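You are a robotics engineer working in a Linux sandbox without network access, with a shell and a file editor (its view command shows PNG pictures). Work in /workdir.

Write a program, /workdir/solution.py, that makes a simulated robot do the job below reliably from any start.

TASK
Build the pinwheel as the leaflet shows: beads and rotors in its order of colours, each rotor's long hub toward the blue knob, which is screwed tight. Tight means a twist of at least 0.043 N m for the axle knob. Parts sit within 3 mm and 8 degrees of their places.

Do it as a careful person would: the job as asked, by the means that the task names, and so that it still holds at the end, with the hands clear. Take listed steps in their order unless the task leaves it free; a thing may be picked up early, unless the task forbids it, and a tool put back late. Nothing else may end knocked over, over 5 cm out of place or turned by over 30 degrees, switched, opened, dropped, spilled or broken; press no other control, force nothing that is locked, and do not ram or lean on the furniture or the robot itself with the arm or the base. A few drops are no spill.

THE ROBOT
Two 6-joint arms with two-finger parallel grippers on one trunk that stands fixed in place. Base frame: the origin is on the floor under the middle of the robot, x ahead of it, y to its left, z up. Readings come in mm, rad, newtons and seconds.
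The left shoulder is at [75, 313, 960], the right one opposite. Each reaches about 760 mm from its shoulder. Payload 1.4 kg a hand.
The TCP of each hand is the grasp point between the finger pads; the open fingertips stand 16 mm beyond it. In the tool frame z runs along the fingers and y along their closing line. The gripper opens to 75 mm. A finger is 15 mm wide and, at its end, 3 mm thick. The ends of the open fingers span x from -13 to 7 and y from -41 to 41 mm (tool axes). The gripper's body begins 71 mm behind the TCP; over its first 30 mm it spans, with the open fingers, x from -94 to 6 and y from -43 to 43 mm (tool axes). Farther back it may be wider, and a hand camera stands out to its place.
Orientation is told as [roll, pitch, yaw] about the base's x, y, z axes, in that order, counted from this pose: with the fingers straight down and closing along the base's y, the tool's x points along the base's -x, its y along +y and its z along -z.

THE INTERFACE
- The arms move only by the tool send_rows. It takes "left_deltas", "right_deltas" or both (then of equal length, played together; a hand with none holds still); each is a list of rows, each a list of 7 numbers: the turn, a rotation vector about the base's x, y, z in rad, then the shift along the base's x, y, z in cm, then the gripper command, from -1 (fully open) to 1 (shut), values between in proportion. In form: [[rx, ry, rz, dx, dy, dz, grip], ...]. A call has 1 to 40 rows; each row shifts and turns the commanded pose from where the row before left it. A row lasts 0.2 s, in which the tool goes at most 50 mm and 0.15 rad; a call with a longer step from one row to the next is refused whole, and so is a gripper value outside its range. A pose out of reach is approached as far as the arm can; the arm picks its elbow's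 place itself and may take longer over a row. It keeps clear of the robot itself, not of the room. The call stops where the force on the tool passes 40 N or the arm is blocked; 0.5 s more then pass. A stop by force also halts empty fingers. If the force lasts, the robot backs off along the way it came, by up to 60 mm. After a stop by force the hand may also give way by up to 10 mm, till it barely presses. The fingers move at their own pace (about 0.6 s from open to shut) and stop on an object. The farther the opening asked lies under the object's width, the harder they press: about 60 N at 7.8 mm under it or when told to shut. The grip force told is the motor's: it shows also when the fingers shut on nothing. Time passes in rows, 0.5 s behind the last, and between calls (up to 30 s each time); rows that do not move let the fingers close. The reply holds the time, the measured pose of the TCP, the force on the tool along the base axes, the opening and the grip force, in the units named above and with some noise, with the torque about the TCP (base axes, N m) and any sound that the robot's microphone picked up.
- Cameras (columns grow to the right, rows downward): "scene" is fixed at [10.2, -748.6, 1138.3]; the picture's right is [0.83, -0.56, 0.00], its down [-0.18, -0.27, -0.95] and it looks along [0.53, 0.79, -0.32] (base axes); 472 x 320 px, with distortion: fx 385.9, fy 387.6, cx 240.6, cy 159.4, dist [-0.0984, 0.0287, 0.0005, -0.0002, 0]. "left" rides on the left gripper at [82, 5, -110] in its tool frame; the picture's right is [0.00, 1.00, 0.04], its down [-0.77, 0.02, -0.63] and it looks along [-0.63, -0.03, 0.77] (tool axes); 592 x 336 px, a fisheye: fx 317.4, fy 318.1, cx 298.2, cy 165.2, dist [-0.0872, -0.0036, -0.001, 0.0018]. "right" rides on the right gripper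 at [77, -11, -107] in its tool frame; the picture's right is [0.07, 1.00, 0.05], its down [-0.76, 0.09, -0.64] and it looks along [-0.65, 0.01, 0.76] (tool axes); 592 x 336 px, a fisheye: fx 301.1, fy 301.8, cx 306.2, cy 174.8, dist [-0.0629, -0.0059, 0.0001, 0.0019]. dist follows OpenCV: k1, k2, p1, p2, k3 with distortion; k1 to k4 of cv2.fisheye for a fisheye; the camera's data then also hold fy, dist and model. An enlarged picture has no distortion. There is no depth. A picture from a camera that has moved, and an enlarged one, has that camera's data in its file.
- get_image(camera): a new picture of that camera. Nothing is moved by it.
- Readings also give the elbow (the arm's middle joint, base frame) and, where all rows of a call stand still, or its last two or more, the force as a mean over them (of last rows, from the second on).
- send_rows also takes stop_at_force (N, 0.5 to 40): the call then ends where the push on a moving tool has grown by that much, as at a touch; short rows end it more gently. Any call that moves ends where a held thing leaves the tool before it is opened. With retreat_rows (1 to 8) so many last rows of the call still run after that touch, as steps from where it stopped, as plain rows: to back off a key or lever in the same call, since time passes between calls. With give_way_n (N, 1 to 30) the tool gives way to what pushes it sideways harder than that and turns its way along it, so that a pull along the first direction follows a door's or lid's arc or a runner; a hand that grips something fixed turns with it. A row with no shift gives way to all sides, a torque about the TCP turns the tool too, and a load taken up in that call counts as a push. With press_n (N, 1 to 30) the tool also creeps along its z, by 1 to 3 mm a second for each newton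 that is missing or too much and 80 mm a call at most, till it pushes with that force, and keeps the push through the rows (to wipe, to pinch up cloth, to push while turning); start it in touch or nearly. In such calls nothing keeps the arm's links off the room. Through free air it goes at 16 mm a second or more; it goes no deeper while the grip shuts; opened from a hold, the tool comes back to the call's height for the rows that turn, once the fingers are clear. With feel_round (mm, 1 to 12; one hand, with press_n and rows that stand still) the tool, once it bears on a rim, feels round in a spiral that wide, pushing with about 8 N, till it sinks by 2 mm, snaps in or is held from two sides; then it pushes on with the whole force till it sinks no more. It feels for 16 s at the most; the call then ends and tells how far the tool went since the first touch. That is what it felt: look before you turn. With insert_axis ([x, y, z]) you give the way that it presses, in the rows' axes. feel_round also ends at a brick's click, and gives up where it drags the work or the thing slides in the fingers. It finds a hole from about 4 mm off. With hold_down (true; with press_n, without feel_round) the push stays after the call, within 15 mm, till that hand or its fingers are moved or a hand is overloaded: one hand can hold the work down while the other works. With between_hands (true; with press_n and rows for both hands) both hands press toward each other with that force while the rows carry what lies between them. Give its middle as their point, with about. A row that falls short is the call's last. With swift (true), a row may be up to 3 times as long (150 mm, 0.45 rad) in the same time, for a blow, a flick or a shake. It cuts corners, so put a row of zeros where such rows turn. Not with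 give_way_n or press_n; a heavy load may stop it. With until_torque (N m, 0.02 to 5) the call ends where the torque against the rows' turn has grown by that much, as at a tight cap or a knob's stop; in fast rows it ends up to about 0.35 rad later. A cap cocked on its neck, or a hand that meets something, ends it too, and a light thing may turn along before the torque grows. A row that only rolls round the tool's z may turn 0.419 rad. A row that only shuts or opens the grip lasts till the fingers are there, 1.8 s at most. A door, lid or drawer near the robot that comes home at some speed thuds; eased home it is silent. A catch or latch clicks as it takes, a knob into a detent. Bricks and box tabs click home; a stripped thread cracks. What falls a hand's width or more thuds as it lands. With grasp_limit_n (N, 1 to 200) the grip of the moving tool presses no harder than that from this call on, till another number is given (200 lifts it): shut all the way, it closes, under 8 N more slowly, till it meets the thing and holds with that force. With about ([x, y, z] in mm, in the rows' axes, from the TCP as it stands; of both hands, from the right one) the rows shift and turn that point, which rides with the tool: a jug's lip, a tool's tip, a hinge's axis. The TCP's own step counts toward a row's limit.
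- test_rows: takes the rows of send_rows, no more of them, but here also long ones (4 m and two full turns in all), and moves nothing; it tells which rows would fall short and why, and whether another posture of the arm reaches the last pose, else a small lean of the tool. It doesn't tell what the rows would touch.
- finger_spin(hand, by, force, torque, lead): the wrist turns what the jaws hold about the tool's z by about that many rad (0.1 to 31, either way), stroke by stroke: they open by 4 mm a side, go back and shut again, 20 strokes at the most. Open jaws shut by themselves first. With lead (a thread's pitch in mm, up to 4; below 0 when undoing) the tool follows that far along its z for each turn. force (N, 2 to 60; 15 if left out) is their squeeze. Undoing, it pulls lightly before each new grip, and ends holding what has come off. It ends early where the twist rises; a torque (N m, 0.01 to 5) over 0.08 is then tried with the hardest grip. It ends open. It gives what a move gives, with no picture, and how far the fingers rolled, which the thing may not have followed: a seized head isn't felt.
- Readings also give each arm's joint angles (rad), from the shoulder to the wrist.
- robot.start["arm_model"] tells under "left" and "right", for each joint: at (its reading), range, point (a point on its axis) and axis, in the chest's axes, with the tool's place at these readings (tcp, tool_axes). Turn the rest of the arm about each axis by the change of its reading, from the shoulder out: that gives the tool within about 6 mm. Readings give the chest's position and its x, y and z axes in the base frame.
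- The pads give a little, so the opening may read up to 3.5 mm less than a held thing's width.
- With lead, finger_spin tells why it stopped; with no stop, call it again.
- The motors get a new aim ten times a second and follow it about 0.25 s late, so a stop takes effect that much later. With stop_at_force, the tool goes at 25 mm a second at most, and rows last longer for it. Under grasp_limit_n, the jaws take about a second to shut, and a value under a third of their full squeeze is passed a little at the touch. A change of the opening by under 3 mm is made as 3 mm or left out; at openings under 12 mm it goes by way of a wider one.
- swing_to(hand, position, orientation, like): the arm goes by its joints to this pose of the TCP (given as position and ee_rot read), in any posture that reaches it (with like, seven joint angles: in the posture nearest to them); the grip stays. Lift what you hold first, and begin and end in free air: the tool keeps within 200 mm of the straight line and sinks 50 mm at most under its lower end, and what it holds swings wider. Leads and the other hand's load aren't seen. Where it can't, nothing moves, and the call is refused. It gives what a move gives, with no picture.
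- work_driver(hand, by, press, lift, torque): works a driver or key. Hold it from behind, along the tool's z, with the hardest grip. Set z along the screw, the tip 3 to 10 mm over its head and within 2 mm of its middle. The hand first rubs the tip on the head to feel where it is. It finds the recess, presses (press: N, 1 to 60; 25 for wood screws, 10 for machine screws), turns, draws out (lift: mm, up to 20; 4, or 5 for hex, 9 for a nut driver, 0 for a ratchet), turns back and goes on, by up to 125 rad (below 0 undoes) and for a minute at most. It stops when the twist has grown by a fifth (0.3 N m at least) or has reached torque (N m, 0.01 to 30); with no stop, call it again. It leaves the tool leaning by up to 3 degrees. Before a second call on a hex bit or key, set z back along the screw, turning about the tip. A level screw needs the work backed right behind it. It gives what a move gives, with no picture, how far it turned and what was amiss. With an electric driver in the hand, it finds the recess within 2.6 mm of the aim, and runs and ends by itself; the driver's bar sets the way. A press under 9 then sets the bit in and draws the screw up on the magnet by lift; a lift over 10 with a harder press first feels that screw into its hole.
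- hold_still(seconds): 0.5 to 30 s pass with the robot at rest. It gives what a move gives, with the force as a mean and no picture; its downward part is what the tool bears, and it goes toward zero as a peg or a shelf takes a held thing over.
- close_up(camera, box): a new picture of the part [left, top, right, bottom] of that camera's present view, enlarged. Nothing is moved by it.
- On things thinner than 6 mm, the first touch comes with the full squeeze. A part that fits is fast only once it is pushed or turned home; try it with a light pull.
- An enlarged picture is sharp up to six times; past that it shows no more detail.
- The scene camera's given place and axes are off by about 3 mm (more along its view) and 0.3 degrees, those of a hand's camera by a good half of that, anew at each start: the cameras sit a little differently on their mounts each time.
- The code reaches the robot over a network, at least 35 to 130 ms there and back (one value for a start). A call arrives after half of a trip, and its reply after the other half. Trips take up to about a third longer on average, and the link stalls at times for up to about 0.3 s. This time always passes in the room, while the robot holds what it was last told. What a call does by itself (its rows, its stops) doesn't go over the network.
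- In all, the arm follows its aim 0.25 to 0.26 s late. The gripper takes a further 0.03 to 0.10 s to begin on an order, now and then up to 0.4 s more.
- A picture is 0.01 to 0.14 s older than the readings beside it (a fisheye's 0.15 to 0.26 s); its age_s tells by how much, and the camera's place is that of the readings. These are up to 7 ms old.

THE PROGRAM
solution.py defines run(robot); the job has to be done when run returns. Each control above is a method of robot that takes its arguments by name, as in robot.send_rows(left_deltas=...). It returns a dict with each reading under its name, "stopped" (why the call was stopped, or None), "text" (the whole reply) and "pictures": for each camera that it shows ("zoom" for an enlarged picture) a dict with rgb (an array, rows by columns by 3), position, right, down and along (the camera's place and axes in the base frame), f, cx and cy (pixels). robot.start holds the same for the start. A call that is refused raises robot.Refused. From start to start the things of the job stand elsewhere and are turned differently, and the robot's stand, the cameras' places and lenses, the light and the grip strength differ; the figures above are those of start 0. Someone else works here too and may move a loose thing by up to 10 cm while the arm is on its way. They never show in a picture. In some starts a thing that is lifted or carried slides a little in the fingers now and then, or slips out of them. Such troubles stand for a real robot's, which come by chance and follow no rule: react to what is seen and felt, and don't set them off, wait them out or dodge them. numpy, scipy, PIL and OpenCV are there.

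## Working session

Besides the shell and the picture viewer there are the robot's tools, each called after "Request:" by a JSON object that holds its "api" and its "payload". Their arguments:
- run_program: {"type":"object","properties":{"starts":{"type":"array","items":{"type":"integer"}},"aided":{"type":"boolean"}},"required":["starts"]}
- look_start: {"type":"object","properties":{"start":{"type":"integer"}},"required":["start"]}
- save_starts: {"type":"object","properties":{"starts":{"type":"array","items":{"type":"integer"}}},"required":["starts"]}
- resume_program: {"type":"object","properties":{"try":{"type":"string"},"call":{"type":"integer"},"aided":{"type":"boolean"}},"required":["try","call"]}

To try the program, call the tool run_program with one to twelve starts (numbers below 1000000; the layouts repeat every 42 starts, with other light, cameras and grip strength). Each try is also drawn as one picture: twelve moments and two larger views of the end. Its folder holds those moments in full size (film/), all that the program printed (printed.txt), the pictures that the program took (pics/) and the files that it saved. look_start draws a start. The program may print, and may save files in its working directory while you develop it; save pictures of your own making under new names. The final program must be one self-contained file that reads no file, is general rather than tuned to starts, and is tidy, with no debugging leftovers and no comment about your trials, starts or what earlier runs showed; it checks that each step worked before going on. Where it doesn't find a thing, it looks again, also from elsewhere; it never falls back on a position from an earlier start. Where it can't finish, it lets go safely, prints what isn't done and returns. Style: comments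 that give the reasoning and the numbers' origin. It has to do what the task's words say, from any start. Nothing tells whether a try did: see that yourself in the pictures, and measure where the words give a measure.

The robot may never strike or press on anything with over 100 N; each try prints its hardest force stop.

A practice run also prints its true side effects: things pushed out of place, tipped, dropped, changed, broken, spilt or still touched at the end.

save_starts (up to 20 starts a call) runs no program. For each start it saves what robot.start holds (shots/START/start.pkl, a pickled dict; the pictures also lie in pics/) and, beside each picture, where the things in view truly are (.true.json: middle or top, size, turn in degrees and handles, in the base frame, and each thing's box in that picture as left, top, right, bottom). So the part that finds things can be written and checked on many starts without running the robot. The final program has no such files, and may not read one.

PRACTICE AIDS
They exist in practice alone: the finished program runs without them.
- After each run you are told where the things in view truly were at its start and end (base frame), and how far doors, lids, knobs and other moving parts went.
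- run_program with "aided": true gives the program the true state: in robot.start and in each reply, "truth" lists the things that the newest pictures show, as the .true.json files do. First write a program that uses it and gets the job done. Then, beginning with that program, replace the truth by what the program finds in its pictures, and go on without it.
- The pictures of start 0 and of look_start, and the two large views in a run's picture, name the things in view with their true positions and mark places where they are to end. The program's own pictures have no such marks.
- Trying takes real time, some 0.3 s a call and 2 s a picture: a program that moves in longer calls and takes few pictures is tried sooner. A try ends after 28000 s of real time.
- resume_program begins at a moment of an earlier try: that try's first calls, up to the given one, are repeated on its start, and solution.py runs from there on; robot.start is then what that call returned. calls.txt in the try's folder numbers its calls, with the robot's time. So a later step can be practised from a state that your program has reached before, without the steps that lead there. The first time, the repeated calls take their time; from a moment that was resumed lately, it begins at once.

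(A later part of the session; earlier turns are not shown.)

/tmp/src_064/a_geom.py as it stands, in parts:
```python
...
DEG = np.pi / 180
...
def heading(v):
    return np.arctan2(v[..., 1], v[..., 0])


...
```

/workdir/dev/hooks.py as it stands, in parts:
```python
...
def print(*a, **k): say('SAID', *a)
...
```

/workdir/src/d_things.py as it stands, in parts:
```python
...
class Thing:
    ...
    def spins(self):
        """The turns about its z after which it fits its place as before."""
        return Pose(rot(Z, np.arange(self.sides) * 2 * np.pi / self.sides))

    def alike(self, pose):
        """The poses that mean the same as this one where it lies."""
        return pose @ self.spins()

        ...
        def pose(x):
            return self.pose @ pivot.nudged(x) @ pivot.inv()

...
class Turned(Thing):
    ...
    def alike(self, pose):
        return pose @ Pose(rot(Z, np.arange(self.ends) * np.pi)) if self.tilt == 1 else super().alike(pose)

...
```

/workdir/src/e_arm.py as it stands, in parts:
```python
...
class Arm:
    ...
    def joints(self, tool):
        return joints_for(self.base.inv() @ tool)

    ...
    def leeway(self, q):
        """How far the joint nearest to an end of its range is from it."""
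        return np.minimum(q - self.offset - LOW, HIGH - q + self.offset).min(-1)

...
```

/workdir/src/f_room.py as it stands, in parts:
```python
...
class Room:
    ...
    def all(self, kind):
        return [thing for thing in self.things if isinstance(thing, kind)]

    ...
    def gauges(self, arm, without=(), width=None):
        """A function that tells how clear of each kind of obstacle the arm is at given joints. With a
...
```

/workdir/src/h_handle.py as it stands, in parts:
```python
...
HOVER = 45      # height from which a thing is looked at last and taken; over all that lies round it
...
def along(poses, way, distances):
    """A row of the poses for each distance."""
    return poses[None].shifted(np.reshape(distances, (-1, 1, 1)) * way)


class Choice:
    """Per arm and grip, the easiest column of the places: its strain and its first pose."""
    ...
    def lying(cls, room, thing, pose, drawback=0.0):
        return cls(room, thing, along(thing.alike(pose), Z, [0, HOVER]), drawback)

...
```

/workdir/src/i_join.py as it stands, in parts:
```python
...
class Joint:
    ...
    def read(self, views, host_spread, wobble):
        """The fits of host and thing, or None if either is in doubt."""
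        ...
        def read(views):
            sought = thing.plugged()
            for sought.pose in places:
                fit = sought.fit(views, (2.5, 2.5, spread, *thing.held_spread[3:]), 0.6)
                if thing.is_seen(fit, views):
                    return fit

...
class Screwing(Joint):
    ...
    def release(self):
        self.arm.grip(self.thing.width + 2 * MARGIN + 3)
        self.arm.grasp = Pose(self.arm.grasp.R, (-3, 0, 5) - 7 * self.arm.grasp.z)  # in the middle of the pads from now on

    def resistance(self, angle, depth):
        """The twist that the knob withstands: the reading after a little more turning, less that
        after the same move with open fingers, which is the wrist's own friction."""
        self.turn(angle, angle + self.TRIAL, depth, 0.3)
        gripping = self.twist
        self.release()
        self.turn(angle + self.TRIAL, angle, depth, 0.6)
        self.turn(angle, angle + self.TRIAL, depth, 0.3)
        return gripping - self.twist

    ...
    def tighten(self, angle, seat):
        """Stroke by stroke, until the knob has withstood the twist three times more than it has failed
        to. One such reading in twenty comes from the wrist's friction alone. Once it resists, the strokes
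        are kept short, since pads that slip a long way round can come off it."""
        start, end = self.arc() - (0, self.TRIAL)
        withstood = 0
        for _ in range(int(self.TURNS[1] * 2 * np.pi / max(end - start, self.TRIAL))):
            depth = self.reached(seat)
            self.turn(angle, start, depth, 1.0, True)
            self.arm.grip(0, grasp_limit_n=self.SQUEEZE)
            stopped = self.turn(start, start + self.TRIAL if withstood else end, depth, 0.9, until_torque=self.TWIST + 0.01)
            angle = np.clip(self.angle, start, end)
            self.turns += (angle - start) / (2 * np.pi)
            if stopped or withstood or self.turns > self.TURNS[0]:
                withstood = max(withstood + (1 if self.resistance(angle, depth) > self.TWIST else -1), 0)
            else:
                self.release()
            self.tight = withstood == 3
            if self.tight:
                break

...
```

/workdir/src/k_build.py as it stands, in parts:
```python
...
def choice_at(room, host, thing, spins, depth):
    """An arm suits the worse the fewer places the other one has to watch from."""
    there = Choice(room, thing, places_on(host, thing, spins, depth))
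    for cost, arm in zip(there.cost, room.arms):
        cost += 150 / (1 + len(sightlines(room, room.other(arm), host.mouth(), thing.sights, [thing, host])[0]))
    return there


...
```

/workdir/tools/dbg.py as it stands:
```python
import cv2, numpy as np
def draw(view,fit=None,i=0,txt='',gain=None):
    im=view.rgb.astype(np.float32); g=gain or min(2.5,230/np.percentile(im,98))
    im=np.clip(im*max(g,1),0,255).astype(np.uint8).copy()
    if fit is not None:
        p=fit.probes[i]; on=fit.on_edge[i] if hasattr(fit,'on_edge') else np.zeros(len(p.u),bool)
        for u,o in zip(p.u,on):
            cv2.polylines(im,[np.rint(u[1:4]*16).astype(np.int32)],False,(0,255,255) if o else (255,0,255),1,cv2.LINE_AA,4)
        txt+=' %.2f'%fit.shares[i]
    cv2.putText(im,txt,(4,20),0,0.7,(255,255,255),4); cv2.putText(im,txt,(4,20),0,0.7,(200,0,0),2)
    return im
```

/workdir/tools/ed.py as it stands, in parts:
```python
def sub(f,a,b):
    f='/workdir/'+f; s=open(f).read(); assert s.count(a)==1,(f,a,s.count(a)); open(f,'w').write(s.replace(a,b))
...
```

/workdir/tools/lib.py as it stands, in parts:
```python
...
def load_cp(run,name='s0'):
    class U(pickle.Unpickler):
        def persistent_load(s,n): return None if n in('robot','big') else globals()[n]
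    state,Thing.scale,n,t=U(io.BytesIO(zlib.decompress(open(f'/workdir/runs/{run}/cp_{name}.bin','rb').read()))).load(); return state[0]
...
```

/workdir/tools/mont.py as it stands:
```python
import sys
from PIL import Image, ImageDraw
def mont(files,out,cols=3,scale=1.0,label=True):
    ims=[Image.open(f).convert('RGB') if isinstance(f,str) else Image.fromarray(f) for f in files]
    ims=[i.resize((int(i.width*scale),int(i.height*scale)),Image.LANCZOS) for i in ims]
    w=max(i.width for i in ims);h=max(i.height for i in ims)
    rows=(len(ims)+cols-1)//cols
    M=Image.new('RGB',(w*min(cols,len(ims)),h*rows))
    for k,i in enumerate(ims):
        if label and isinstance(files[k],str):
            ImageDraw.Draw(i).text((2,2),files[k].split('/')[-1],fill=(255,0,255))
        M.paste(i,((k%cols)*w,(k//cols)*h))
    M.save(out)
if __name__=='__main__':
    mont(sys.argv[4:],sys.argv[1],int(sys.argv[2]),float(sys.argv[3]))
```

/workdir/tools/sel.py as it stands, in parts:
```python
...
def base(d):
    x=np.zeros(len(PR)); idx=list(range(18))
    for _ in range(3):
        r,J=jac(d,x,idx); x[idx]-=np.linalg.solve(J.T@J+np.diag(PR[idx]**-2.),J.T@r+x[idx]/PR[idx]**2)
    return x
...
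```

```bash
cd /workdir && cat src/d_things.py
```

```text
# ---------------------------------------------------------------- the things
# Sizes are measured from close-ups, for a kit of scale 1; the kit's real scale comes out of the
# calibration. Each part's origin is the middle of the face that goes on first, with z
# pointing into the part, so every part is fitted by a move along its own -z.

# How a colour differs from its likely surroundings, in the terms of colour_axes.
CUES = {"green": (0, -1, 0.2), "orange": (0, 1, 0.5), "white": (1, -0.6, -0.6), "yellow": (0, 0, 1),
        "blue": (0, -0.3, -1), "brown": (-1, 1, 0), None: (0, 0, 0)}
# The last two of those axes for each plastic at its palest. Glare makes orange as good as yellow.
TINTS = {"green": (-0.35, 0.4), "orange": (0.2, 0.5), "yellow": (0.2, 0.5), "white": (0, 0.08), "blue": (0, -0.34)}

# How far the tool may lean in a grip at the table: one way the fingers' heels come down to it,
# the other way the camera.
LEANS = np.array([-32, -26, -20, -14, -7, 0, 10, 20, 28, 35, 41, 46, 49]) * DEG


def lathe(pose, profile, eye, cue=ANY, n=20):
    """The edges of a convex turned body. profile lists (radius, height) from the rim of the
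    bore in the bottom round to that in the top; a radius of 0 means no bore."""
    e = pose.inv()(eye)
    r, z = np.transpose(profile)
    out, up = unit(np.c_[np.diff(z), -np.diff(r)]).T
    turn = (np.arange(n)[:, None] + ALONG) * 2 * np.pi / n
    spokes = direction(turn)
    facing = out[:, None] * (spokes[:, 2] @ e - r[:-1, None]) + (up * (e[2] - z[:-1]))[:, None] > 0
    edges = []
    for i in np.flatnonzero(r):
        ring = pose(spokes * r[i] + z[i] * Z)
        if i in (0, len(r) - 1):
            edges.append((ring, facing[-1], DARKER) if i else (ring, facing[0], -DARKER))
        else:
            edges.append((ring, 1 * facing[i] + facing[i - 1], np.outer(1.0 * facing[i] - facing[i - 1], cue)))
    for i in np.flatnonzero(np.diff(z) > 2):
        graze = (r[i] - up[i] * (e[2] - z[i]) / out[i]) / (np.hypot(e[0], e[1]) + 1e-9)
        for side in (1, -1):
            spoke = direction(heading(e) + side * np.arccos(np.clip(graze, -1, 1)))
            edges.append(line(pose(spoke * r[i] + z[i] * Z), pose(spoke * r[i + 1] + z[i + 1] * Z),
                              int(2.2 * np.sqrt(z[i + 1] - z[i])), abs(graze) < 1, side * np.array(cue)))
    return edges


def cuboid(pose, half, height, rounding, eye, cue=ANY, across=5, up=5):
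    """The edges of an upright square prism, half as wide as given."""
    h, low, high = half - rounding, rounding, height - rounding
    edges = []
    for k in range(4):
        side = pose @ Pose(rot(Z, k * np.pi / 2))
        e = side.inv()(eye)
        for a, b, n, next_face in (((h, h, high), (h, -h, high), across, Z), ((h, -h, low), (h, h, low), across, -Z),
                                   ((h, h, low), (h, h, high), up, Y)):
            facing, beyond = (e - a) @ X > 0, (e - a) @ next_face > 0
            way = 1.0 * facing - beyond
            out = rounding * unit(way * np.cross(np.subtract(b, a), e - a) if way else X + next_face)
            edges.append(line(side(a + out), side(b + out), n, 1 * facing + beyond, way * np.array(cue)))
    return edges


def ring(radius, height, n=24, turn=0.0):
    return direction(turn + np.arange(n) * 2 * np.pi / n) * radius + height * Z


def border(half_x, half_y, height, off, nx, ny):
    """Points just inside a rectangle's sides, and their partners just outside."""
    x, y = (np.linspace(off - half, half - off, n) for half, n in ((half_x, nx), (half_y, ny)))
    on = np.vstack([np.outer(x, X) + half_y * Y, np.outer(y, Y) + half_x * X])
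    out = np.repeat([Y, X], [nx, ny], 0) * off
    return [np.vstack([p, -p]) + height * Z for p in (on - out, on + out)]


class Thing:
    scale = 1.0     # of the whole kit
    sides = 36      # as good as round
    squeeze = 30    # N
    stroke = 0, 0   # how far the hand must be able to turn it in its place, back and on
    colour = None
    turns, spans = (0.0,), (None,)  # the turns about the upright and the sizes in which it is looked for
    tilt, tilts = 0, (0,)   # by how many quarter turns it has toppled, and may be stood up again
    far_leans = (-39,)      # degrees beyond LEANS, for the very end of the reach; the heels keep 9 mm off the table
    raised = 3.0    # how far over the table it is looked for: parts lie on it or in a tray
    swell = 0.0     # by what share blur and shine may change its width in a picture
    roughness = 1.2     # by how many pixels its edges may miss the outline in a close-up
    # How far it may be off its believed pose, in its own axes: where it lies, and in the fingers.
    lying_spread, held_spread = (2.5, 2.5, 0.7, 0.005, 0.005, 0), (3, 3, 3, 0.03, 0.03, 0)
    sights = -0.1, 0.6  # from where its fitting is best watched: sines of the angle over the host's mouth

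    def __init__(self, pose, colour=None):
        self.pose = pose
        self.colour = colour or self.colour
        self.cue = np.array(CUES[self.colour], float)

    def __str__(self):
        return f"{self.colour or 'wooden'} {type(self).__name__.lower()}"

    width = property(lambda self: 2 * self.radius * self.scale)

    def spins(self):
        """The turns about its z after which it fits its place as before."""
        return Pose(rot(Z, np.arange(self.sides) * 2 * np.pi / self.sides))

    def alike(self, pose):
        """The poses that mean the same as this one where it lies."""
        return pose @ self.spins()

    def resting(self):
        """Its pose when it lies ready on the origin."""
        return Pose()

    def lies(self):
        """The poses in which it may be found there, the likeliest first."""
        return [self.resting()]

    def plugged(self):
        """A copy of the part that looks as it does on its host."""
        return copy.copy(self)

    def points(self, pose=None):
        return (pose or self.pose)(np.vstack(self.bodies()) * self.scale)

    def focus(self):
        """What a close-up of it has to take in."""
        return self.pose(self.bodies()[0] * self.scale)

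    def solids(self, pose=None):
        return [hull((pose or self.pose)(body * self.scale)) for body in self.bodies()]

    def fit(self, views, spread, wobble=0.0, pivot=Pose()):
        """The fit of its outline, from its believed pose; the spread is about the pivot, in its own
        frame. Each view may be off sideways by wobble. The new pose, and how far the outline lies
        off it in each view, are kept in the fit."""
        def pose(x):
            return self.pose @ pivot.nudged(x) @ pivot.inv()

        def shift(x, view):
            return view.pose.R[:, :2] @ x[7 + 2 * views.index(view):][:2]

        def outline(x, view):
            return self.edges(pose(x).shifted(shift(x, view)) @ Pose(np.diag(1 + x[6] * (X + Y))), view.pose.p)

        fit = Fit(outline, [*spread, self.swell] + [wobble] * 2 * len(views), views, self.roughness)
        fit.pose, fit.shifts = pose(fit.x), [shift(fit.x, view) for view in views]
        return fit

    def is_seen(self, fit, views):
        """The thing itself gives shares of 0.6 to 1, and anything else hardly 0.5."""
        return fit.share > 0.55 and min(fit.shares) > 0.45

    def leaning(self, leans):
        """Poses of the tool in its frame. The fingers come from its top, leaning about their closing
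        line, and end grip_height over its bottom, or as much higher as their heels need."""
        x, turns = 5 * np.sin(leans), Pose(rot(Y, np.pi - leans))
        grips = turns @ Pose(p=-np.outer(x, X) - 16 * Z)
        height = np.maximum(self.grip_height + (6 - abs(x)) * abs(np.sin(leans)), 9 - grips(FINGER[-1])[:, 2])
        return grips.shifted(np.outer(height, Z))

    def grips(self):
        """The tool's poses that it can be held in, and what speaks against each."""
        leans = np.r_[np.multiply(self.far_leans, DEG), LEANS]
        return self.leaning(leans), leans ** 2 + 12 * (leans < LEANS[0])


class Turned(Thing):
    """When it has toppled, its frame stays upright, on the floor under its middle, and the part is
    turned in that frame about y."""
    swell, tilts = 0.012, (0, 1)
    ends = 2    # how many of its ends may go on first
    TIP = 75 * DEG  # as far as a hand can turn it over, from one end of LEANS to the other

    def __init_subclass__(cls):
        cls.radius, cls.height = np.max(cls.profile, 0)

    lying_spread = property(lambda self: (*Thing.lying_spread[:5], 0.12 * (self.tilt == 1)))

    def toppled(self, scale=1.0):
        middle = self.radius if self.tilt == 1 else self.height / 2
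        return Pose(rot(Y, self.tilt * np.pi / 2), middle * scale * Z) @ Pose(p=-self.height / 2 * scale * Z)

    def alike(self, pose):
        return pose @ Pose(rot(Z, np.arange(self.ends) * np.pi)) if self.tilt == 1 else super().alike(pose)

    def lies(self):
        return [Pose(rot(Z, turn * DEG)) for turn in range(0, 360 // self.ends, 30)] if self.tilt == 1 else super().lies()

    def grips(self):
        if not self.tilt:
            return super().grips()
        leans = np.array([-32, -27, 43, 48]) * DEG  # those from which the hand can lean over by TIP
        return Pose(rot(Z, np.pi * (leans > 0))) @ self.leaning(leans), leans ** 2

    def edges(self, pose, eye):
        """A white side in the shade may be darker than what is behind it."""
        cue = ANY if self.colour == "white" else self.cue
        return lathe(pose @ self.toppled(self.scale), np.array(self.profile) * self.scale, eye, cue)

    def plugged(self):
        """Its bore is filled, and other colours are behind it."""
        part = super().plugged()
        part.profile, part.cue = ((0, 0), *self.profile[1:-1], (0, self.height)), ANY
        return part

    def is_seen(self, fit, views):
        """Parts of one shape differ in their colour only. Top or side may glare, but not both."""
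        tints = []
        for view in views:
            facing = heading(fit.pose.inv()(view.pose.p)) + np.linspace(-0.9, 0.9, 24)
            for spots in ring(0.75 * self.radius, self.height), 0.85 * self.radius * direction(facing) + 0.7 * self.height * Z:
                tints.append(np.median(colour_axes(view.sample(view.project(fit.pose(spots * self.scale)))), 0)[1:])
        tint = max(tints, key=norm)
        return super().is_seen(fit, views) and min(TINTS.values(), key=lambda t: norm(t - tint)) == TINTS[self.colour]

    def bodies(self):
        return [self.toppled()(drum(self.radius, 0, self.height))]

    def marks(self):
        return [(ring(0.7 * self.radius, 0.75 * self.height), ring(self.radius + 5, 0.75 * self.height), self.cue)]


class Bead(Turned):
    profile = (8.78, 0), (12.55, 0), (16.4, 6.15), (16.4, 22.8), (12.55, 28.95), (8.78, 28.95)
    grip_height, far_leans = 7.0, (-46, -39)


class Spacer(Turned):
    colour = "yellow"
    profile = (3.28, 0), (6.9, 0), (7.7, 0.8), (7.7, 8.05), (6.9, 8.85), (3.28, 8.85)
    grip_height, sights = 1.2, (-0.6, -0.05)

    def marks(self):
        """Yellower, but not redder as orange is."""
        return [(inner, outer, (0, -0.7, 1)) for inner, outer, _ in super().marks()]


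class Knob(Turned):
    colour, stroke, roughness = "blue", (-30 * DEG, 60 * DEG), 3     # it is ribbed
    profile = (2.5, 0), (11.6, 0), (12.9, 1.5), (12.55, 12.4), (11.55, 13.4), (0, 13.4)
    grip_height, sights = 2.5, (-0.52, -0.12)
    ends, tilts = 1, (0, 2, 1)

    def is_seen(self, fit, views):
        """Its outline is the same either way up, but only its bottom has a hole, which is half as bright at most."""
        body, evidence = fit.pose @ self.toppled(self.scale), 0.0
        for view in views:
            facing = unit(body.inv()(view.pose.p))[2]
            rings = [body(ring(radius, self.height * self.scale * (facing > 0))) for radius in (1, 6)]
            middle, around = np.median(colour_axes(view.sample(view.project(rings)))[..., 0], 1)
            evidence += facing * (1 if middle > around - 0.2 else -1)
        return super().is_seen(fit, views) and evidence > 0


class Rotor(Turned):
    profile = (3.28, 0), (8.9, 0), (9.65, 0.75), (9.65, 24.4), (8.9, 25.15), (3.28, 25.15)
    grip_height = 13.5      # just over the blades' roots
    sights = -0.75, -0.33   # from the side, the blades hide the hub's end
    span, spans = 67.0, (38.0, 52.5, 67.0)      # radius over the blades; the largest until it is measured
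    turns = np.arange(0, 60, 5) * DEG
    tilts, lying_spread = (0,), (2.5, 2.5, 1, 0.04, 0.04, 0)    # a blade may lie on a rim

    def edges(self, pose, eye):
        """The near end of the hub. Blades of the same colour lie behind it and hide the rest."""
        k = self.scale
        if dot(eye - pose.p, pose.z) > 0:
            pose = pose @ Pose(rot(X, np.pi), self.height * k * Z)
        return lathe(pose, np.array(self.profile) * k, eye)[:3 if self.profile[0][0] else 2]

    def bodies(self):
        return [drum(self.radius, 0, self.height), drum(self.span, 0, 13)]

    def marks(self):
        """Each of the six blades against the gap at its side and the ground beyond its tip."""
        inner = [ring(r * self.span * self.scale, 7, 6) for r in (0.5, 0.8, 0.88)]
        outer = [ring(r * self.span * self.scale, 7, 6, turn * DEG) for r, turn in ((0.8, 30), (1.15, 0), (1.08, 0))]
        return [(np.vstack(inner), np.vstack(outer), self.cue)]


class Stick(Thing):
    sides, squeeze = 4, 60
    radius, height, swell = 5.75, 183.25, 0.02
    # Its rounded edges show its roll only to 3 degrees; the pads and the hole set it better than that.
    lying_spread, held_spread = (2, 2, 2.5, 0.015, 0.02, 0), (3, 3, 1.5, 0.03, 0.03, 0)
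    standing_spread, sights = (1, 1, 0.7, 0.012, 0.012, 0), (0.25, 0.8)
    turns = np.arange(0, 180, 2.5) * DEG

    def marks(self):
        return [(*border(self.height * self.scale / 2, self.radius, 16, 3.5, 14, 4), (1, -1, 0))]

    def alike(self, pose):
        """With its x side up, and either end as its bottom."""
        pose = (pose @ self.spins())[(pose @ self.spins()).x[:, 2].argmax()]
        return pose @ Pose(rot(X, [0, np.pi]), [0 * Z, self.height * self.scale * Z])

    def resting(self):
        return Pose(rot(Y, -np.pi / 2), np.array([self.height / 2, 0, self.radius]) * self.scale)

    def mouth(self, pose=None):
        return (pose or self.pose) @ Pose(p=self.height * self.scale * Z)

    def edges(self, pose, eye):
        return cuboid(pose, self.radius * self.scale, self.height * self.scale, 0.7, eye, across=3, up=30)

    def fit(self, views, spread, *more):
        """Where it hovers over the foot, the hole's rim or the wood's grain may pass for its end.
        A fit that starts higher up then has fewer misses."""
        fits = [super().fit(views, spread, *more)]
        if spread is self.held_spread and not views[0].hidden(self.pose(-6 * Z)):
            fits.append(Thing.fit(Stick(self.pose @ Pose(p=4 * Z)), views, spread, *more))
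        return max(fits, key=lambda fit: fit.share)

    def is_seen(self, fit, views):
        """Where it has been pushed along its length, most of it still fits, but more a little farther on."""
        shifts = (-20, 20) if abs(fit.pose.z[2]) < 0.5 else ()
        farther = (Stick(fit.pose @ Pose(p=shift * Z)).fit(views, (1, 1, 0, 0.005, 0.005, 0), 0.7) for shift in shifts)
        return super().is_seen(fit, views) and all(f.score * f.count < fit.score * fit.count for f in farther)

    def bodies(self):
        return [corners((-self.radius, -self.radius, 0), (self.radius, self.radius, self.height))]

    def grips(self):
        """Across its x side, with the camera toward either end; the fingers stop short of its far side."""
        lean, end, height = (a.ravel() for a in np.meshgrid(LEANS, (0, np.pi), (55, 85, 115, 150)))
        across = Pose(rot(Y, np.pi / 2) @ rot(Z, end), np.outer(height, Z) + np.outer(6 * abs(np.sin(lean)) - 5.3, X))
        return across @ Pose(rot(Y, np.pi - lean)) @ Pose(p=-16 * Z), lean ** 2 + abs(height - 85) / 100


class Block(Thing):
    """The axle block; its axle runs along x."""
    sides, squeeze, colour = 1, 60, "brown"
    radius, height = 12.6, 29.05
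    axle_height, axle_end, grip_height = 17.4, 115.5, 7.0
    lying_spread, held_spread = (2.5, 2.5, 0.7, 0.005, 0.015, 0.02), (3, 3, 3, 0.03, 0.03, 0.02)
    standing_spread = 2.5, 2, 0.7, 0.01, 0.015, 0.015
    bare = shaft = 102.9    # how much of the axle no part covers yet, and its whole length
    thread = (0, -9), (2.35, -9), (2.35, -1.2), (1.3, 0), (0, 0)
    turns = np.arange(0, 360, 3) * DEG

    def marks(self):
        """Even where its top glares, the cube is more purple than the tray's wood, and the steel is bluer."""
        axle = np.repeat(np.outer(np.linspace(20, 110, 10), X), 2, 0) + 20 * Z
        return [(ring(7, 24), ring(22, 24), (-0.3, 1, -1)), (axle, axle + np.outer([7, -7] * 10, Y), (0, -0.5, -1))]

    def resting(self):
        """Off its fork it tips over the cube's edge until the axle's end is down."""
        edge = Pose(p=self.radius * self.scale * X)
        return edge @ Pose(rot(Y, 8.45 * DEG)) @ edge.inv()

    def lies(self):
        return [Pose(), self.resting()]

    def focus(self):
        return self.points()

    def mouth(self, pose=None):
        return (pose or self.pose) @ Pose(rot(Y, np.pi / 2), np.array([self.axle_end, 0, self.axle_height]) * self.scale)

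    def edges(self, pose, eye):
        k, tip = self.scale, self.mouth(pose)
        shaft = np.array([(0, -self.bare), (2.85, -self.bare), (2.85, -10.5), (0, -10.5)])
        return (cuboid(pose, self.radius * k, self.height * k, 0.3, eye, self.cue)
                + lathe(tip, np.array(self.thread) * k, eye, n=10)[2:] + lathe(tip, shaft * k, eye)[2:])

    def is_seen(self, fit, views):
        """By cube and thread alone: the polished shaft mirrors the tray, and may not show against it."""
        ends = Block(fit.pose)
        ends.bare = 11
        return super().is_seen(ends.fit(views, np.zeros(6), 0.7), views)

    def bodies(self):
        return [corners((-self.radius, -self.radius, 0), (self.radius, self.radius, self.height)),
                corners((0, -2.9, self.axle_height - 2.9), (self.axle_end, 2.9, self.axle_height + 2.9))]

    def grips(self):
        """By the two sides that run along the axle."""
        grips, costs = super().grips()
        twice = np.tile(np.arange(len(costs)), 2)
        return Pose(rot(Z, np.repeat([0, np.pi], len(costs)))) @ grips[twice], costs[twice]


class Foot(Thing):
    """Its origin is the mouth of its hole."""
    sides, colour = 4, "brown"
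    radius, height, wood, hole = 53.0, 30.85, 24.7, 6.55
    standing_spread = 2, 2, 0.3, 0.002, 0.002, 0.02
    turns = np.arange(0, 90, 10) * DEG

    def resting(self):
        return Pose(p=self.height * self.scale * Z)

    def marks(self):
        """Redder and darker, but not yellower, than what is round it."""
        return [(*border(self.radius, self.radius, 20, 20, 6, 6), (-0.2, 1, -0.5))]

    def mouth(self, pose=None):
        return pose or self.pose

    def edges(self, pose, eye):
        w, h, a = np.array([self.radius, self.wood, self.hole]) * self.scale
        edges = []
        for k in range(4):
            side = pose @ Pose(rot(Z, k * np.pi / 2))
            e = side.inv()(eye)
            edges += [line(side([w, -w, 0]), side([w, w, 0]), 12, True, ANY if e[0] > w else (-0.3, 1, 0)),
                      line(side([w, w, -h]), side([w, w, 0]), 3, e[0] > w or e[1] > w),
                      line(side([w, -w, -h]), side([w, w, -h]), 4, e[0] > w + 30, (0, 1, 0)),
                      line(side([a, -a, 0]), side([a, a, 0]), 2, e[0] > 0, DARKER)]
        return edges

    def bodies(self):
        return [corners((-self.radius, -self.radius, -self.height), (self.radius, self.radius, 0))]


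class Tray(Thing):
    """Its origin is on the table. It isn't part of the kit, and has its own size."""
    scale, raised, swell = 1.0, 0.0, 0.03
    height, floor, wall = 15.0, 5.0, 6.5
    span, spans = 140.0, range(116, 170, 8)     # half its width
    lying_spread, turns = (4, 4, 1, 0, 0, 0.025), np.arange(-45, 45, 3) * DEG

    def marks(self):
        return [(*border(self.span, self.span, self.height, 10, 10, 10), (0, 0.5, 1))]

    def edges(self, pose, eye):
        """Fits settle 1.5 mm inside the rim's outer face."""
        return cuboid(pose, self.span - 1.5, self.height, 0.5, eye, (0, 0.5, 1), across=20, up=1)

    def holds(self, points):
        return np.abs(self.pose.inv()(points)[..., :2]).max(-1) < self.span

    def bodies(self):
        rim = corners((self.span - self.wall, -self.span, 0), (self.span, self.span, self.height))
        return [rim @ rot(Z, k * np.pi / 2) for k in range(4)]


class StickTray(Tray):
    def bodies(self):
        """It also has a fork for the axle and two rests for the stick."""
        rests = (-0.15, -0.2, 10, 20), (0.48, -0.7, 15, 12), (-0.46, -0.7, 15, 12)
        return super().bodies() + [corners((-4, -half, 0), (4, half, top)) + self.span * (x * X + y * Y)
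                                   for x, y, half, top in rests]


class Leaflet(Thing):
    """Its origin is on the table, under the middle of its lower edge. It leans back along x."""
    scale, raised, colour = 1.0, 0.0, "white"
    lying_spread, turns = (5, 5, 1.5, 0.003, 0.005, 0.04), np.arange(-40, 41, 2) * DEG
    sheet = Pose(rot(Z, -np.pi / 2) @ rot(X, 60 * DEG), 5 * Z)  # x to the reader's right, y up the page
    beads = (50, 211), (50, 227), (50, 243)     # in step 3, from the bottom up
    rotors = (-11, 174), (90, 174), (191, 174)  # the parts lists of steps 6, 7 and 8

    def on_sheet(self, places, pose=Pose()):
        return (pose @ self.sheet)(np.c_[places, np.zeros(len(places))])

    def marks(self):
        """Drawings of the foot and the knob, against the blank paper beside them."""
        spots = {21: ((40, 20), (64, 85)), 38: ((-60, -80), (-60, -90)), 70: ((138, 117), (164, 186)),
                 85: ((-11, -45), (-11, 12)), 107: ((-58, -80), (-38, -15), (43, 20), (63, 85))}
        return [(*(self.on_sheet([(x, y) for x in xs]) for xs in zip(*pairs)), DARKER) for y, pairs in spots.items()]

    def edges(self, pose, eye):
        ends = self.on_sheet([(-210.4, 0), (210.4, 0), (210.4, 300.4), (-210.4, 300.4)], pose)
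        return [line(a, b, 30) for a, b in zip(ends, np.roll(ends, -1, 0))]

    def bodies(self):
        return [np.vstack([corners((0, -211, 0), (194, 211, 5)), corners((148, -211, 265), (155, 211, 266))])]
```

```bash
cd /workdir && cat > /tmp/e1.py <<'EOF'
exec(open('/workdir/tools/ed.py').read())
sub('src/i_join.py', """        withstood = 0
        for _ in range(int(self.TURNS[1] * 2 * np.pi / max(end - start, self.TRIAL))):""",
"""        withstood, limit = 0, self.TWIST + 0.01
        for _ in range(15 + int(self.TURNS[1] * 2 * np.pi / max(end - start, self.TRIAL))):    # 15 may be short""")
sub('src/i_join.py', "until_torque=self.TWIST + 0.01)", "until_torque=limit)")
sub('src/i_join.py', """                self.release()
            self.tight = withstood == 3""", """                self.release()
            if stopped and not withstood:   # so by the wrist's friction, as it changed its way
                limit += 0.015
            self.tight = withstood == 3""")
EOF
python /tmp/e1.py; cat runs/069_start30/log.txt | tail -40 | cut -c1-200; cat src/f_room.py
```

```text
[261  570]   deep [  0.1  -0.9 -17.9] believed [  1.4   0.1 -17.9]
[269  595]   inspected white bead 126.1 [   1.9    0.8 -126.1] want 127.1
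[269  595] CHECKPOINT s3
[269  595] SAID no grip suits the orange bead; starting that step afresh
[289  641] found again orange bead tilt 0 [708.6  57.9 747.8] z[ -0.  -0. 100.] was [708.7  57.6 747.5] z[ -0.   0. 100.]
[289  641] SAID no grip suits the orange bead; starting that step afresh
[307  673] found again orange bead tilt 0 [708.6  58.  747.2] z[ -0.   0. 100.] was [708.6  57.9 747.8] z[ -0.  -0. 100.]
[307  673] SAID no grip suits the orange bead; starting that step afresh
[327  717] find orange bead True 6 [708.5  57.3 747.2]
[327  717] found again orange bead tilt 0 [708.5  57.3 747.2] z[ -0.   0. 100.] was [708.6  58.  747.2] z[ -0.   0. 100.]
[327  717] SAID no grip suits the orange bead; starting that step afresh
[346  754] found again orange bead tilt 0 [708.5  56.1 747. ] z[ -0.  -0. 100.] was [708.5  57.3 747.2] z[ -0.   0. 100.]
[346  754] SAID no grip suits the orange bead; starting that step afresh
[364  793] found again orange bead tilt 0 [708.6  57.6 747.3] z[  0.   0. 100.] was [708.5  56.1 747. ] z[ -0.  -0. 100.]
[364  793] SAID no grip suits the orange bead; starting that step afresh
[381  831] found again orange bead tilt 0 [708.5  57.5 747.4] z[ -0.   0. 100.] was [708.6  57.6 747.3] z[  0.   0. 100.]
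[381  831] SAID no grip suits the orange bead; starting that step afresh
[400  869] found again orange bead tilt 0 [708.8  57.5 746.8] z[  0.   0. 100.] was [708.5  57.5 747.4] z[ -0.   0. 100.]
[400  869] SAID no grip suits the orange bead; starting that step afresh
[419  907] found again orange bead tilt 0 [708.3  57.4 747.5] z[ -0.   0. 100.] was [708.8  57.5 746.8] z[  0.   0. 100.]
[419  907] SAID no grip suits the orange bead; starting that step afresh
[438  946] found again orange bead tilt 0 [708.7  57.5 747. ] z[ -0.  -0. 100.] was [708.3  57.4 747.5] z[ -0.   0. 100.]
[438  946] SAID no grip suits the orange bead; starting that step afresh
[457  986] found again orange bead tilt 0 [708.4  55.9 746.7] z[ -0.  -0. 100.] was [708.7  57.5 747. ] z[ -0.  -0. 100.]
[457  986] Traceback (most recent call last):
  File "solution.py", line 2599, in build
    if not BLOB: return _build(room)
                        ~~~~~~^^^^^^
  File "solution.py", line 2406, in build
    mount(room, *next(step for step in plan if step[0] not in room.built))
    ~~~~~^^^^^^^^^^^^^^^^^^^^^^^^^^^^^^^^^^^^^^^^^^^^^^^^^^^^^^^^^^^^^^^^^
  File "solution.py", line 2593, in mount
    def mount(room, *a): checkpoint('s%d' % (len(room.built) - 1), (room, list(ST))); _mount(room, *a)
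                                                                                      ~~~~~~^^^^^^^^^^
  File "solution.py", line 2376, in mount
    raise Trouble(f"the {thing} couldn't be fitted")
<run_path>.Trouble: the orange bead couldn't be fitted

[457  986] SAID The pinwheel isn't finished: the orange bead couldn't be fitted. Fitted so far: wooden stick, green bead, white bead; all other parts are still to be fitted.
[458  992] real 1069 s, cpu 75 s


# ---------------------------------------------------------------- keeping clear

class Room:
    """The two arms and all that is known to stand round them."""

    def __init__(self, robot):
        self.left, self.right = self.arms = Arm(robot, "left"), Arm(robot, "right")
        self.unknown = []   # space in which things may be that we don't know of
        self.table = 0.0    # its height
        self.things = []
        self.built = []     # those of the things that make up the pinwheel so far

    def other(self, arm):
        return self.left if arm is self.right else self.right

    def holder(self):
        return next((arm for arm in self.arms if arm.held), None)

    def move_built(self, part, pose):
        """Gives a part of the pinwheel its new pose; the parts that came after it go along."""
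        move, part.pose = pose @ part.pose.inv(), pose
        for thing in self.built[self.built.index(part) + 1:]:
            thing.pose = move @ thing.pose

    def frame(self):
        """The robot's own beam, mast and shoulders, as the cameras show them."""
        middle = (self.left.stand.p + self.right.stand.p) / 2
        beam, mast = corners((-160, -450, -900), (102, 450, -62)), corners((-190, -60, -70), (-72, 60, 800))
        return [hull(middle + beam), hull(middle + mast)] + [hull(arm.base(drum(55, -65, 80))) for arm in self.arms]

    def all(self, kind):
        return [thing for thing in self.things if isinstance(thing, kind)]

    def floor(self, points):
        """The height of the table or tray under the points."""
        return self.table + Tray.floor * np.any([tray.holds(points) for tray in self.all(Tray)], 0)

    def layer(self, height):
        """The table and all that is up to so high over it, as a solid."""
        return hull(corners((150, -2000, -50), (2000, 2000, self.table + height)))

    def elbow_room(self, arm):
        """How far from the robot's middle its side is surely free of walls: nearly as far as its own beam
        reaches, and as far as the table, which goes on for 580 mm beside the foot and a little beside all else."""
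        table = (arm.outward * t.pose.p[1] + (580 if isinstance(t, Foot) else 90) for t in self.things)
        return max(420, max(table, default=600))

    def fixtures(self):
        walls = [hull(corners((-900, self.elbow_room(arm), 0), (2000, 2000, 2000)) * [1, arm.outward, 1]) for arm in self.arms]
        # The table is put a little low, so that fingertips right over it still count as clear.
        return self.frame() + walls + [self.layer(-7)]

    def bodies(self, without):
        return [solid for thing in self.things if thing not in without for solid in thing.solids()]

    def solids(self, without=()):
        return self.fixtures() + self.bodies(without)

    def gauges(self, arm, without=(), width=None):
        """A function that tells how clear of each kind of obstacle the arm is at given joints. With a
        width, it is for close work with the fingers that far apart; without, it is for travel as things
        are now, and also minds the load, the other arm and, as the fourth kind, the unknown."""
        travel, other = width is None, self.other(arm)
        kinds = self.fixtures(), self.bodies((arm.held, *without)), self.unknown if travel else []
        kinds = [Solids(kind) for kind in kinds if kind]
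        theirs, their_radii = other.balls(other.q, other.width)
        load = outline_points(arm.held, arm.grasp) if travel and arm.held else None

        def clearances(q):
            balls, radii = arm.balls(q, arm.width if travel else width, load)
            gaps = [kind.distance(balls) for kind in kinds]
            if travel:
                apart = in_chunks(lambda some: (cdist(some, theirs) - their_radii).min(1), 2000, balls.reshape(-1, 3))
                gaps.insert(0, apart.reshape(balls.shape[:-1]))
            return (np.array(gaps) - radii).min(-1)
        return clearances

    def gauge(self, arm, without=(), width=None):
        """The same for the nearest obstacle of any kind."""
        clearances = self.gauges(arm, without, width)
        return lambda q: clearances(q).min(0)

    def route(self, arm, goal, margin):
        """Joints to pass on the way to the goal: straight, or by postures drawn at random. Near an end
        that lies close to some kind of obstacle, the margin to that kind alone is let down."""
        clearances, start = self.gauges(arm), arm.q
        ends = np.array([start, goal])
        at_ends, end_places = clearances(ends), arm.tool(ends).p
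        if arm.leeway(goal) < 0 or at_ends[:3, 1].min() < -8:
            raise NoWay(f"the {arm.side} arm can't take that pose")
        least = np.minimum(0.7 * at_ends, at_ends - 2)[:, None]

        def clear(a, b):
            a, b = np.broadcast_arrays(a, b)
            left = np.arange(len(a))
            for shares in ([0.5], [0.1, 0.25, 0.75, 0.9], np.linspace(0.01, 0.99, int(norm(b - a).max() / 0.04) + 2)):
                if len(left):
                    q = (a[left, None] + np.reshape(shares, (-1, 1)) * (b - a)[left, None]).reshape(-1, 6)
                    need = (least + 0.1 * norm(arm.tool(q).p[:, None] - end_places)).min(2)
                    left = left[(clearances(q) > np.minimum(need, 0.8 * margin)).all(0).reshape(len(left), -1).all(1)]
                    left = left if len(shares) == 1 else left[:30]
            return left

        def length(path):
            return norm(np.diff(path, axis=0)).sum()

        if len(clear([start], [goal])):
            return [goal]
        out, back = trees = [[start]], [[goal]]     # clear paths from either end
        for via in arm.trail[::-1]:                 # the way that it came in by may be the only way out
            out += [out[-1] + [via] for _ in clear(out[-1][-1:], [via])]
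        for wide in (0.25, 0.4, 0.7, 0.3, 0.7, 0.5, 0.7):
            vias = start + np.clip(RANDOM.uniform(-0.3, 1.3, (400, 1)), 0, 1) * (goal - start)
            vias += wide * RANDOM.normal([0, -0.6, -0.4, 0, 0, 0], [0.6, 0.7, 0.7, 1, 0.7, 0.7], vias.shape)
            vias = vias[(clearances(vias).min(0) > margin) & (arm.leeway(vias) > 0.05)]
            vias = vias[np.argsort(norm(vias - start) + norm(vias - goal))]
            for tree in trees if len(vias) else ():
                tips = np.array([path[-1] for path in tree])
                nearest = (cdist(vias, tips) + [length(path) / 2 for path in tree]).argmin(1)
                tree += [tree[nearest[i]] + [vias[i]] for i in clear(tips[nearest], vias)]
            pairs = sorted(itertools.product(out, back), key=lambda two: norm(two[0][-1] - two[1][-1]))[:900]
            pairs.sort(key=lambda two: length(two[0] + two[1][::-1]))
            for i in clear([a[-1] for a, _ in pairs], [b[-1] for _, b in pairs]):
                return pairs[i][0][1:] + pairs[i][1][::-1]
        raise NoWay(f"no clear way for the {arm.side} arm")

    def go(self, arm, goal, margin=20):
        """Rows fall short where the robot finds the arm too near itself. A step into the open frees it."""
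        for _ in range(4):
            if np.abs(goal - arm.q).max() < 0.03:
                return
            path = self.route(arm, goal, margin)
            arm.trail = arm.trail[-10:] + path
            stopped = arm.follow(path, 0.8 if arm.held else 1.0)
            if stopped != FELL_SHORT:
                break
            there, steps = np.abs(goal - arm.q).max() < 0.05, RANDOM.normal(arm.q, 0.015, (300, 6))
            arm.follow(steps[self.gauge(arm)(steps).argmax()], 0.4)
            if there:
                return
        if stopped:
            raise (NoWay if stopped == FELL_SHORT else Trouble)(f"the {arm.side} arm was stopped: {stopped}")

    def rest(self):
        """The arm that is nearer to its rest goes first, and so makes way for the other."""
        for arm in sorted(self.arms, key=lambda arm: abs(arm.q[0] - arm.rest[0])):
            self.go(arm, arm.rest)

    def make_way(self, arm):
        """This arm may have narrowed the gap that the other one came through."""
        other = self.other(arm)
        if self.go_to_first(other, [other.rest]) is None:
            if not arm.held:
                self.go_to_first(arm, [arm.rest], 10)
            self.go(other, other.rest, 7)

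    def go_to_first(self, arm, goals, margin=20):
        """To the first of a few goals that there is a way to; tells which, or None."""
        for i, goal in enumerate(goals[:4]):
            try:
                self.go(arm, goal, margin)
                return i
            except NoWay:
                continue

    def viewpoints(self, arm, points, ways, distances, without=()):
        """Joints at which the arm's camera sees all the points from those ways and distances,
        with the indices of the ways that they belong to."""
        n, middle = len(ways), (points.min(0) + points.max(0)) / 2
        # The fingers fill the lower half of the picture, so the points go into the upper one.
        spot = unit(np.c_[RANDOM.uniform(-0.45, 0.45, n), RANDOM.uniform(-0.4, 0.05, n), np.ones(n)])
        camera = Pose(rot(ways, RANDOM.uniform(-np.pi, np.pi, n)) @ turn_onto(spot, -ways), middle + ways * distances[:, None])
        q = arm.joints(camera @ arm.mount.inv())
        i = np.flatnonzero((arm.leeway(q) > 0.06) & (q[:, 2] > 55 * DEG))
        i = i[arm.sees(camera[i].inv()(points), 12).all(1)]
        other = self.other(arm)
        i = i[~Solids(self.solids(without) + other.bulk()).hide(camera.p[i, None], points).any(1)]
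        return q[i], i

    def look_from(self, arm, points, way, cone, distance, without=(), margin=20):
        """Takes the camera to where it sees the points from about this way and distance, if it can.
        It strays by up to three times the cone's angle, and goes farther off, where it has to."""
        n = 8000
        stray, farther = 3 * RANDOM.uniform(size=n) ** 1.5, RANDOM.uniform(size=n) ** 2
        ways = turned(rot(unit(np.cross(way, RANDOM.normal(size=(n, 3)))), cone * stray), unit(way))
        q, i = self.viewpoints(arm, points, ways, distance * (1 + 1.5 * farther), without)
        q = q[np.argsort(0.6 * norm(q - arm.q) + stray[i] ** 2 + 3 * farther[i])[:600]]
        return len(q) > 0 and self.go_to_first(arm, q[self.gauge(arm)(q) > margin], margin) is not None

    def picture(self, arm, around=None, without=(), margin=6):
        view, other = arm.picture(around, margin), self.other(arm)
        view.screens += other.bulk() + self.bodies(without)
        return view


def outline_points(thing, pose):
    """A thing's corners, and points between them on its long sides."""
    points = thing.points(Pose())
    middle = points.mean(0)
    shares = np.linspace(1, 0, int(norm(points - middle).max() / 15) + 1, endpoint=False)
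    return pose(np.vstack([middle + share * (points - middle) for share in shares]))
```

View /workdir/runs/069_start30/film.png

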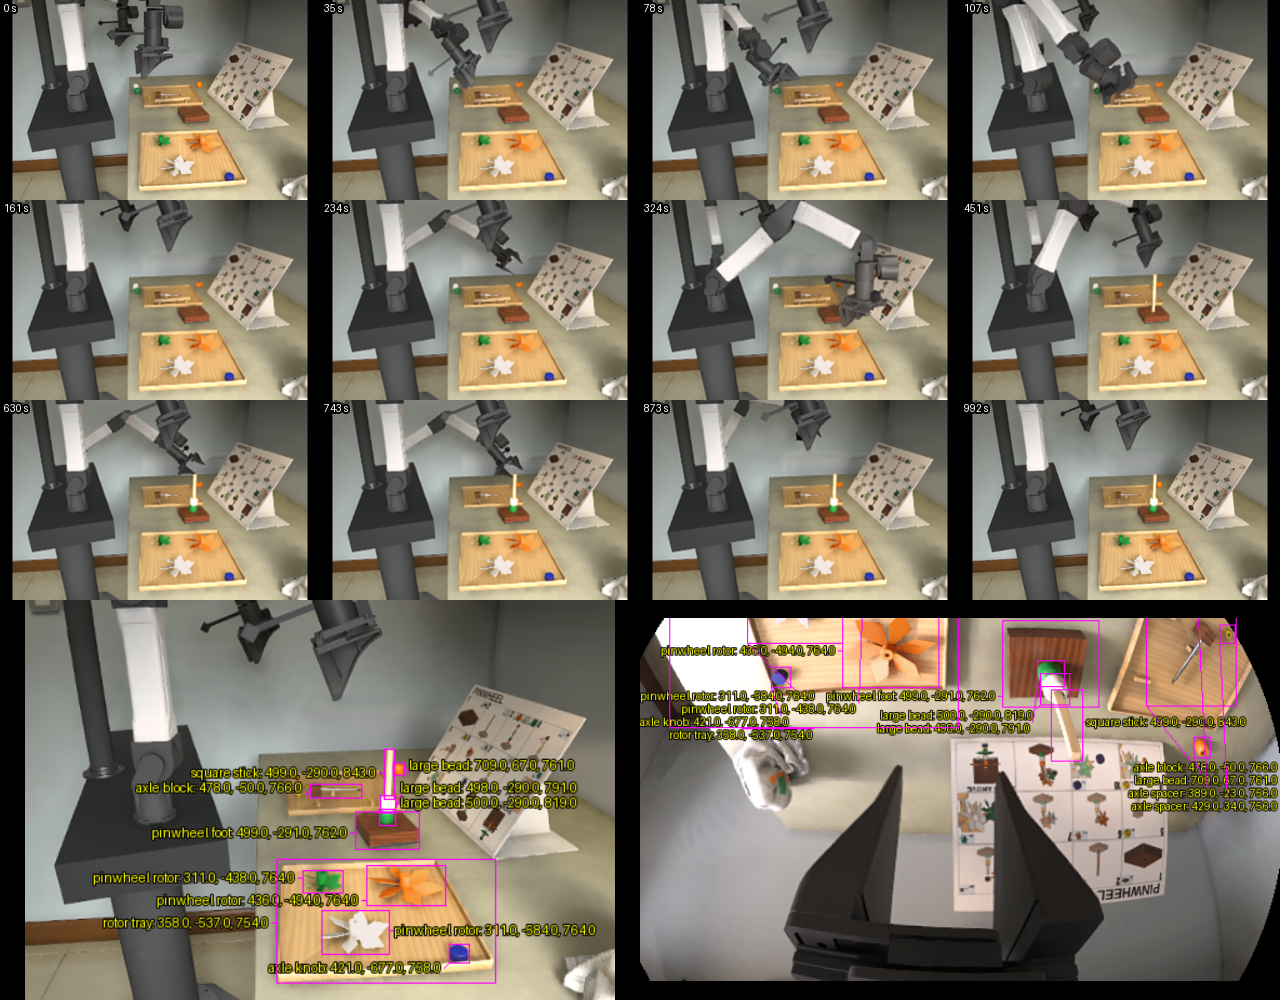

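```bash
cd /workdir && cat > /tmp/d1.py <<'EOF'
exec(open('/workdir/tools/lib.py').read())
room=load_cp('069_start30','s3')
for t in room.things: print(t, t.pose.p, round(heading(t.pose.x)/DEG), getattr(t,'span',None))
th=[b for b in room.all(Bead) if b.colour=='orange'][0]
here=Choice.lying(room,th,th.pose); print(here.cost)
st=room.all(Stick)[0]
there=choice_at(room,st,th,th.spins(),100); print(there.cost)
arm=room.left; print(arm.base.p, room.right.base.p, arm.offset)
grips,_=th.grips(); places=along(th.alike(th.pose),Z,[0,HOVER])
q=arm.joints(places[:,None]@grips[:,None]); lw=arm.leeway(q)
print(lw[0].max(1), lw.min(0).max(1))
for g in range(len(grips.p)):
    ok=np.flatnonzero(lw.min(0)[g]>0.0)
    for k in ok:
        print(g,k,round(lw.min(0)[g,k],3),q[0,g,k], room.gauges(arm,[th],th.width+11)(q[:,g,k]).ravel(), room.gauges(arm,[th],th.width)(q[:,g,k]).ravel())
EOF
python /tmp/d1.py
```

```text
brown foot [ 493.31 -297.73  777.01] 83 None
white leaflet [ 665.36 -259.21  746.85] -9 None
wooden sticktray [494.31 -24.23 746.56] -13 137.0714697985305
wooden stick [ 491.77 -298.11  753.35] -97 None
green bead [ 491.96 -298.13  776.4 ] -7 None
white bead [ 492.2  -298.15  804.57] -7 None
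orange bead [708.71  57.61 747.53] 0 None
brown block [430.21 -35.21 752.44] -25 None
yellow spacer [428.03  28.2  750.51] 0 None
yellow spacer [387.44 -29.22 751.1 ] 0 None
wooden tray [ 347.52 -542.29  746.32] -16 139.11086193244589
green rotor [ 303.32 -442.31  752.36] 10 38.0
white rotor [ 302.25 -589.59  752.5 ] 55 52.5
orange rotor [ 428.3  -501.02  752.82] 5 52.5
blue knob [ 410.52 -682.74  753.16] 0 None
[[inf inf inf inf inf inf inf inf inf inf inf inf inf inf inf]
 [inf inf inf inf inf inf inf inf inf inf inf inf inf inf inf]]
[[ inf  inf  inf  inf  inf  inf  inf  inf  inf  inf  inf  inf  inf  inf  inf]
 [8.42 8.44 2.37 2.47 2.49 2.92 3.32 9.32 3.6  2.34 2.03 1.99 2.25 2.7  2.19]]
[ 56.17 300.52 919.28] [  63.41 -300.12  918.85] [ 0.    0.01 -0.01 -0.02 -0.   -0.04]
[-0.05 -0.05 -0.05 -0.05 -0.05 -0.05 -0.05 -0.05 -0.05 -0.05 -0.05 -0.05 -0.05 -0.05  0.11] [-0.05 -0.05 -0.05 -0.05 -0.05 -0.05 -0.05 -0.05 -0.05 -0.05 -0.05 -0.05 -0.05 -0.05 -0.05]
```

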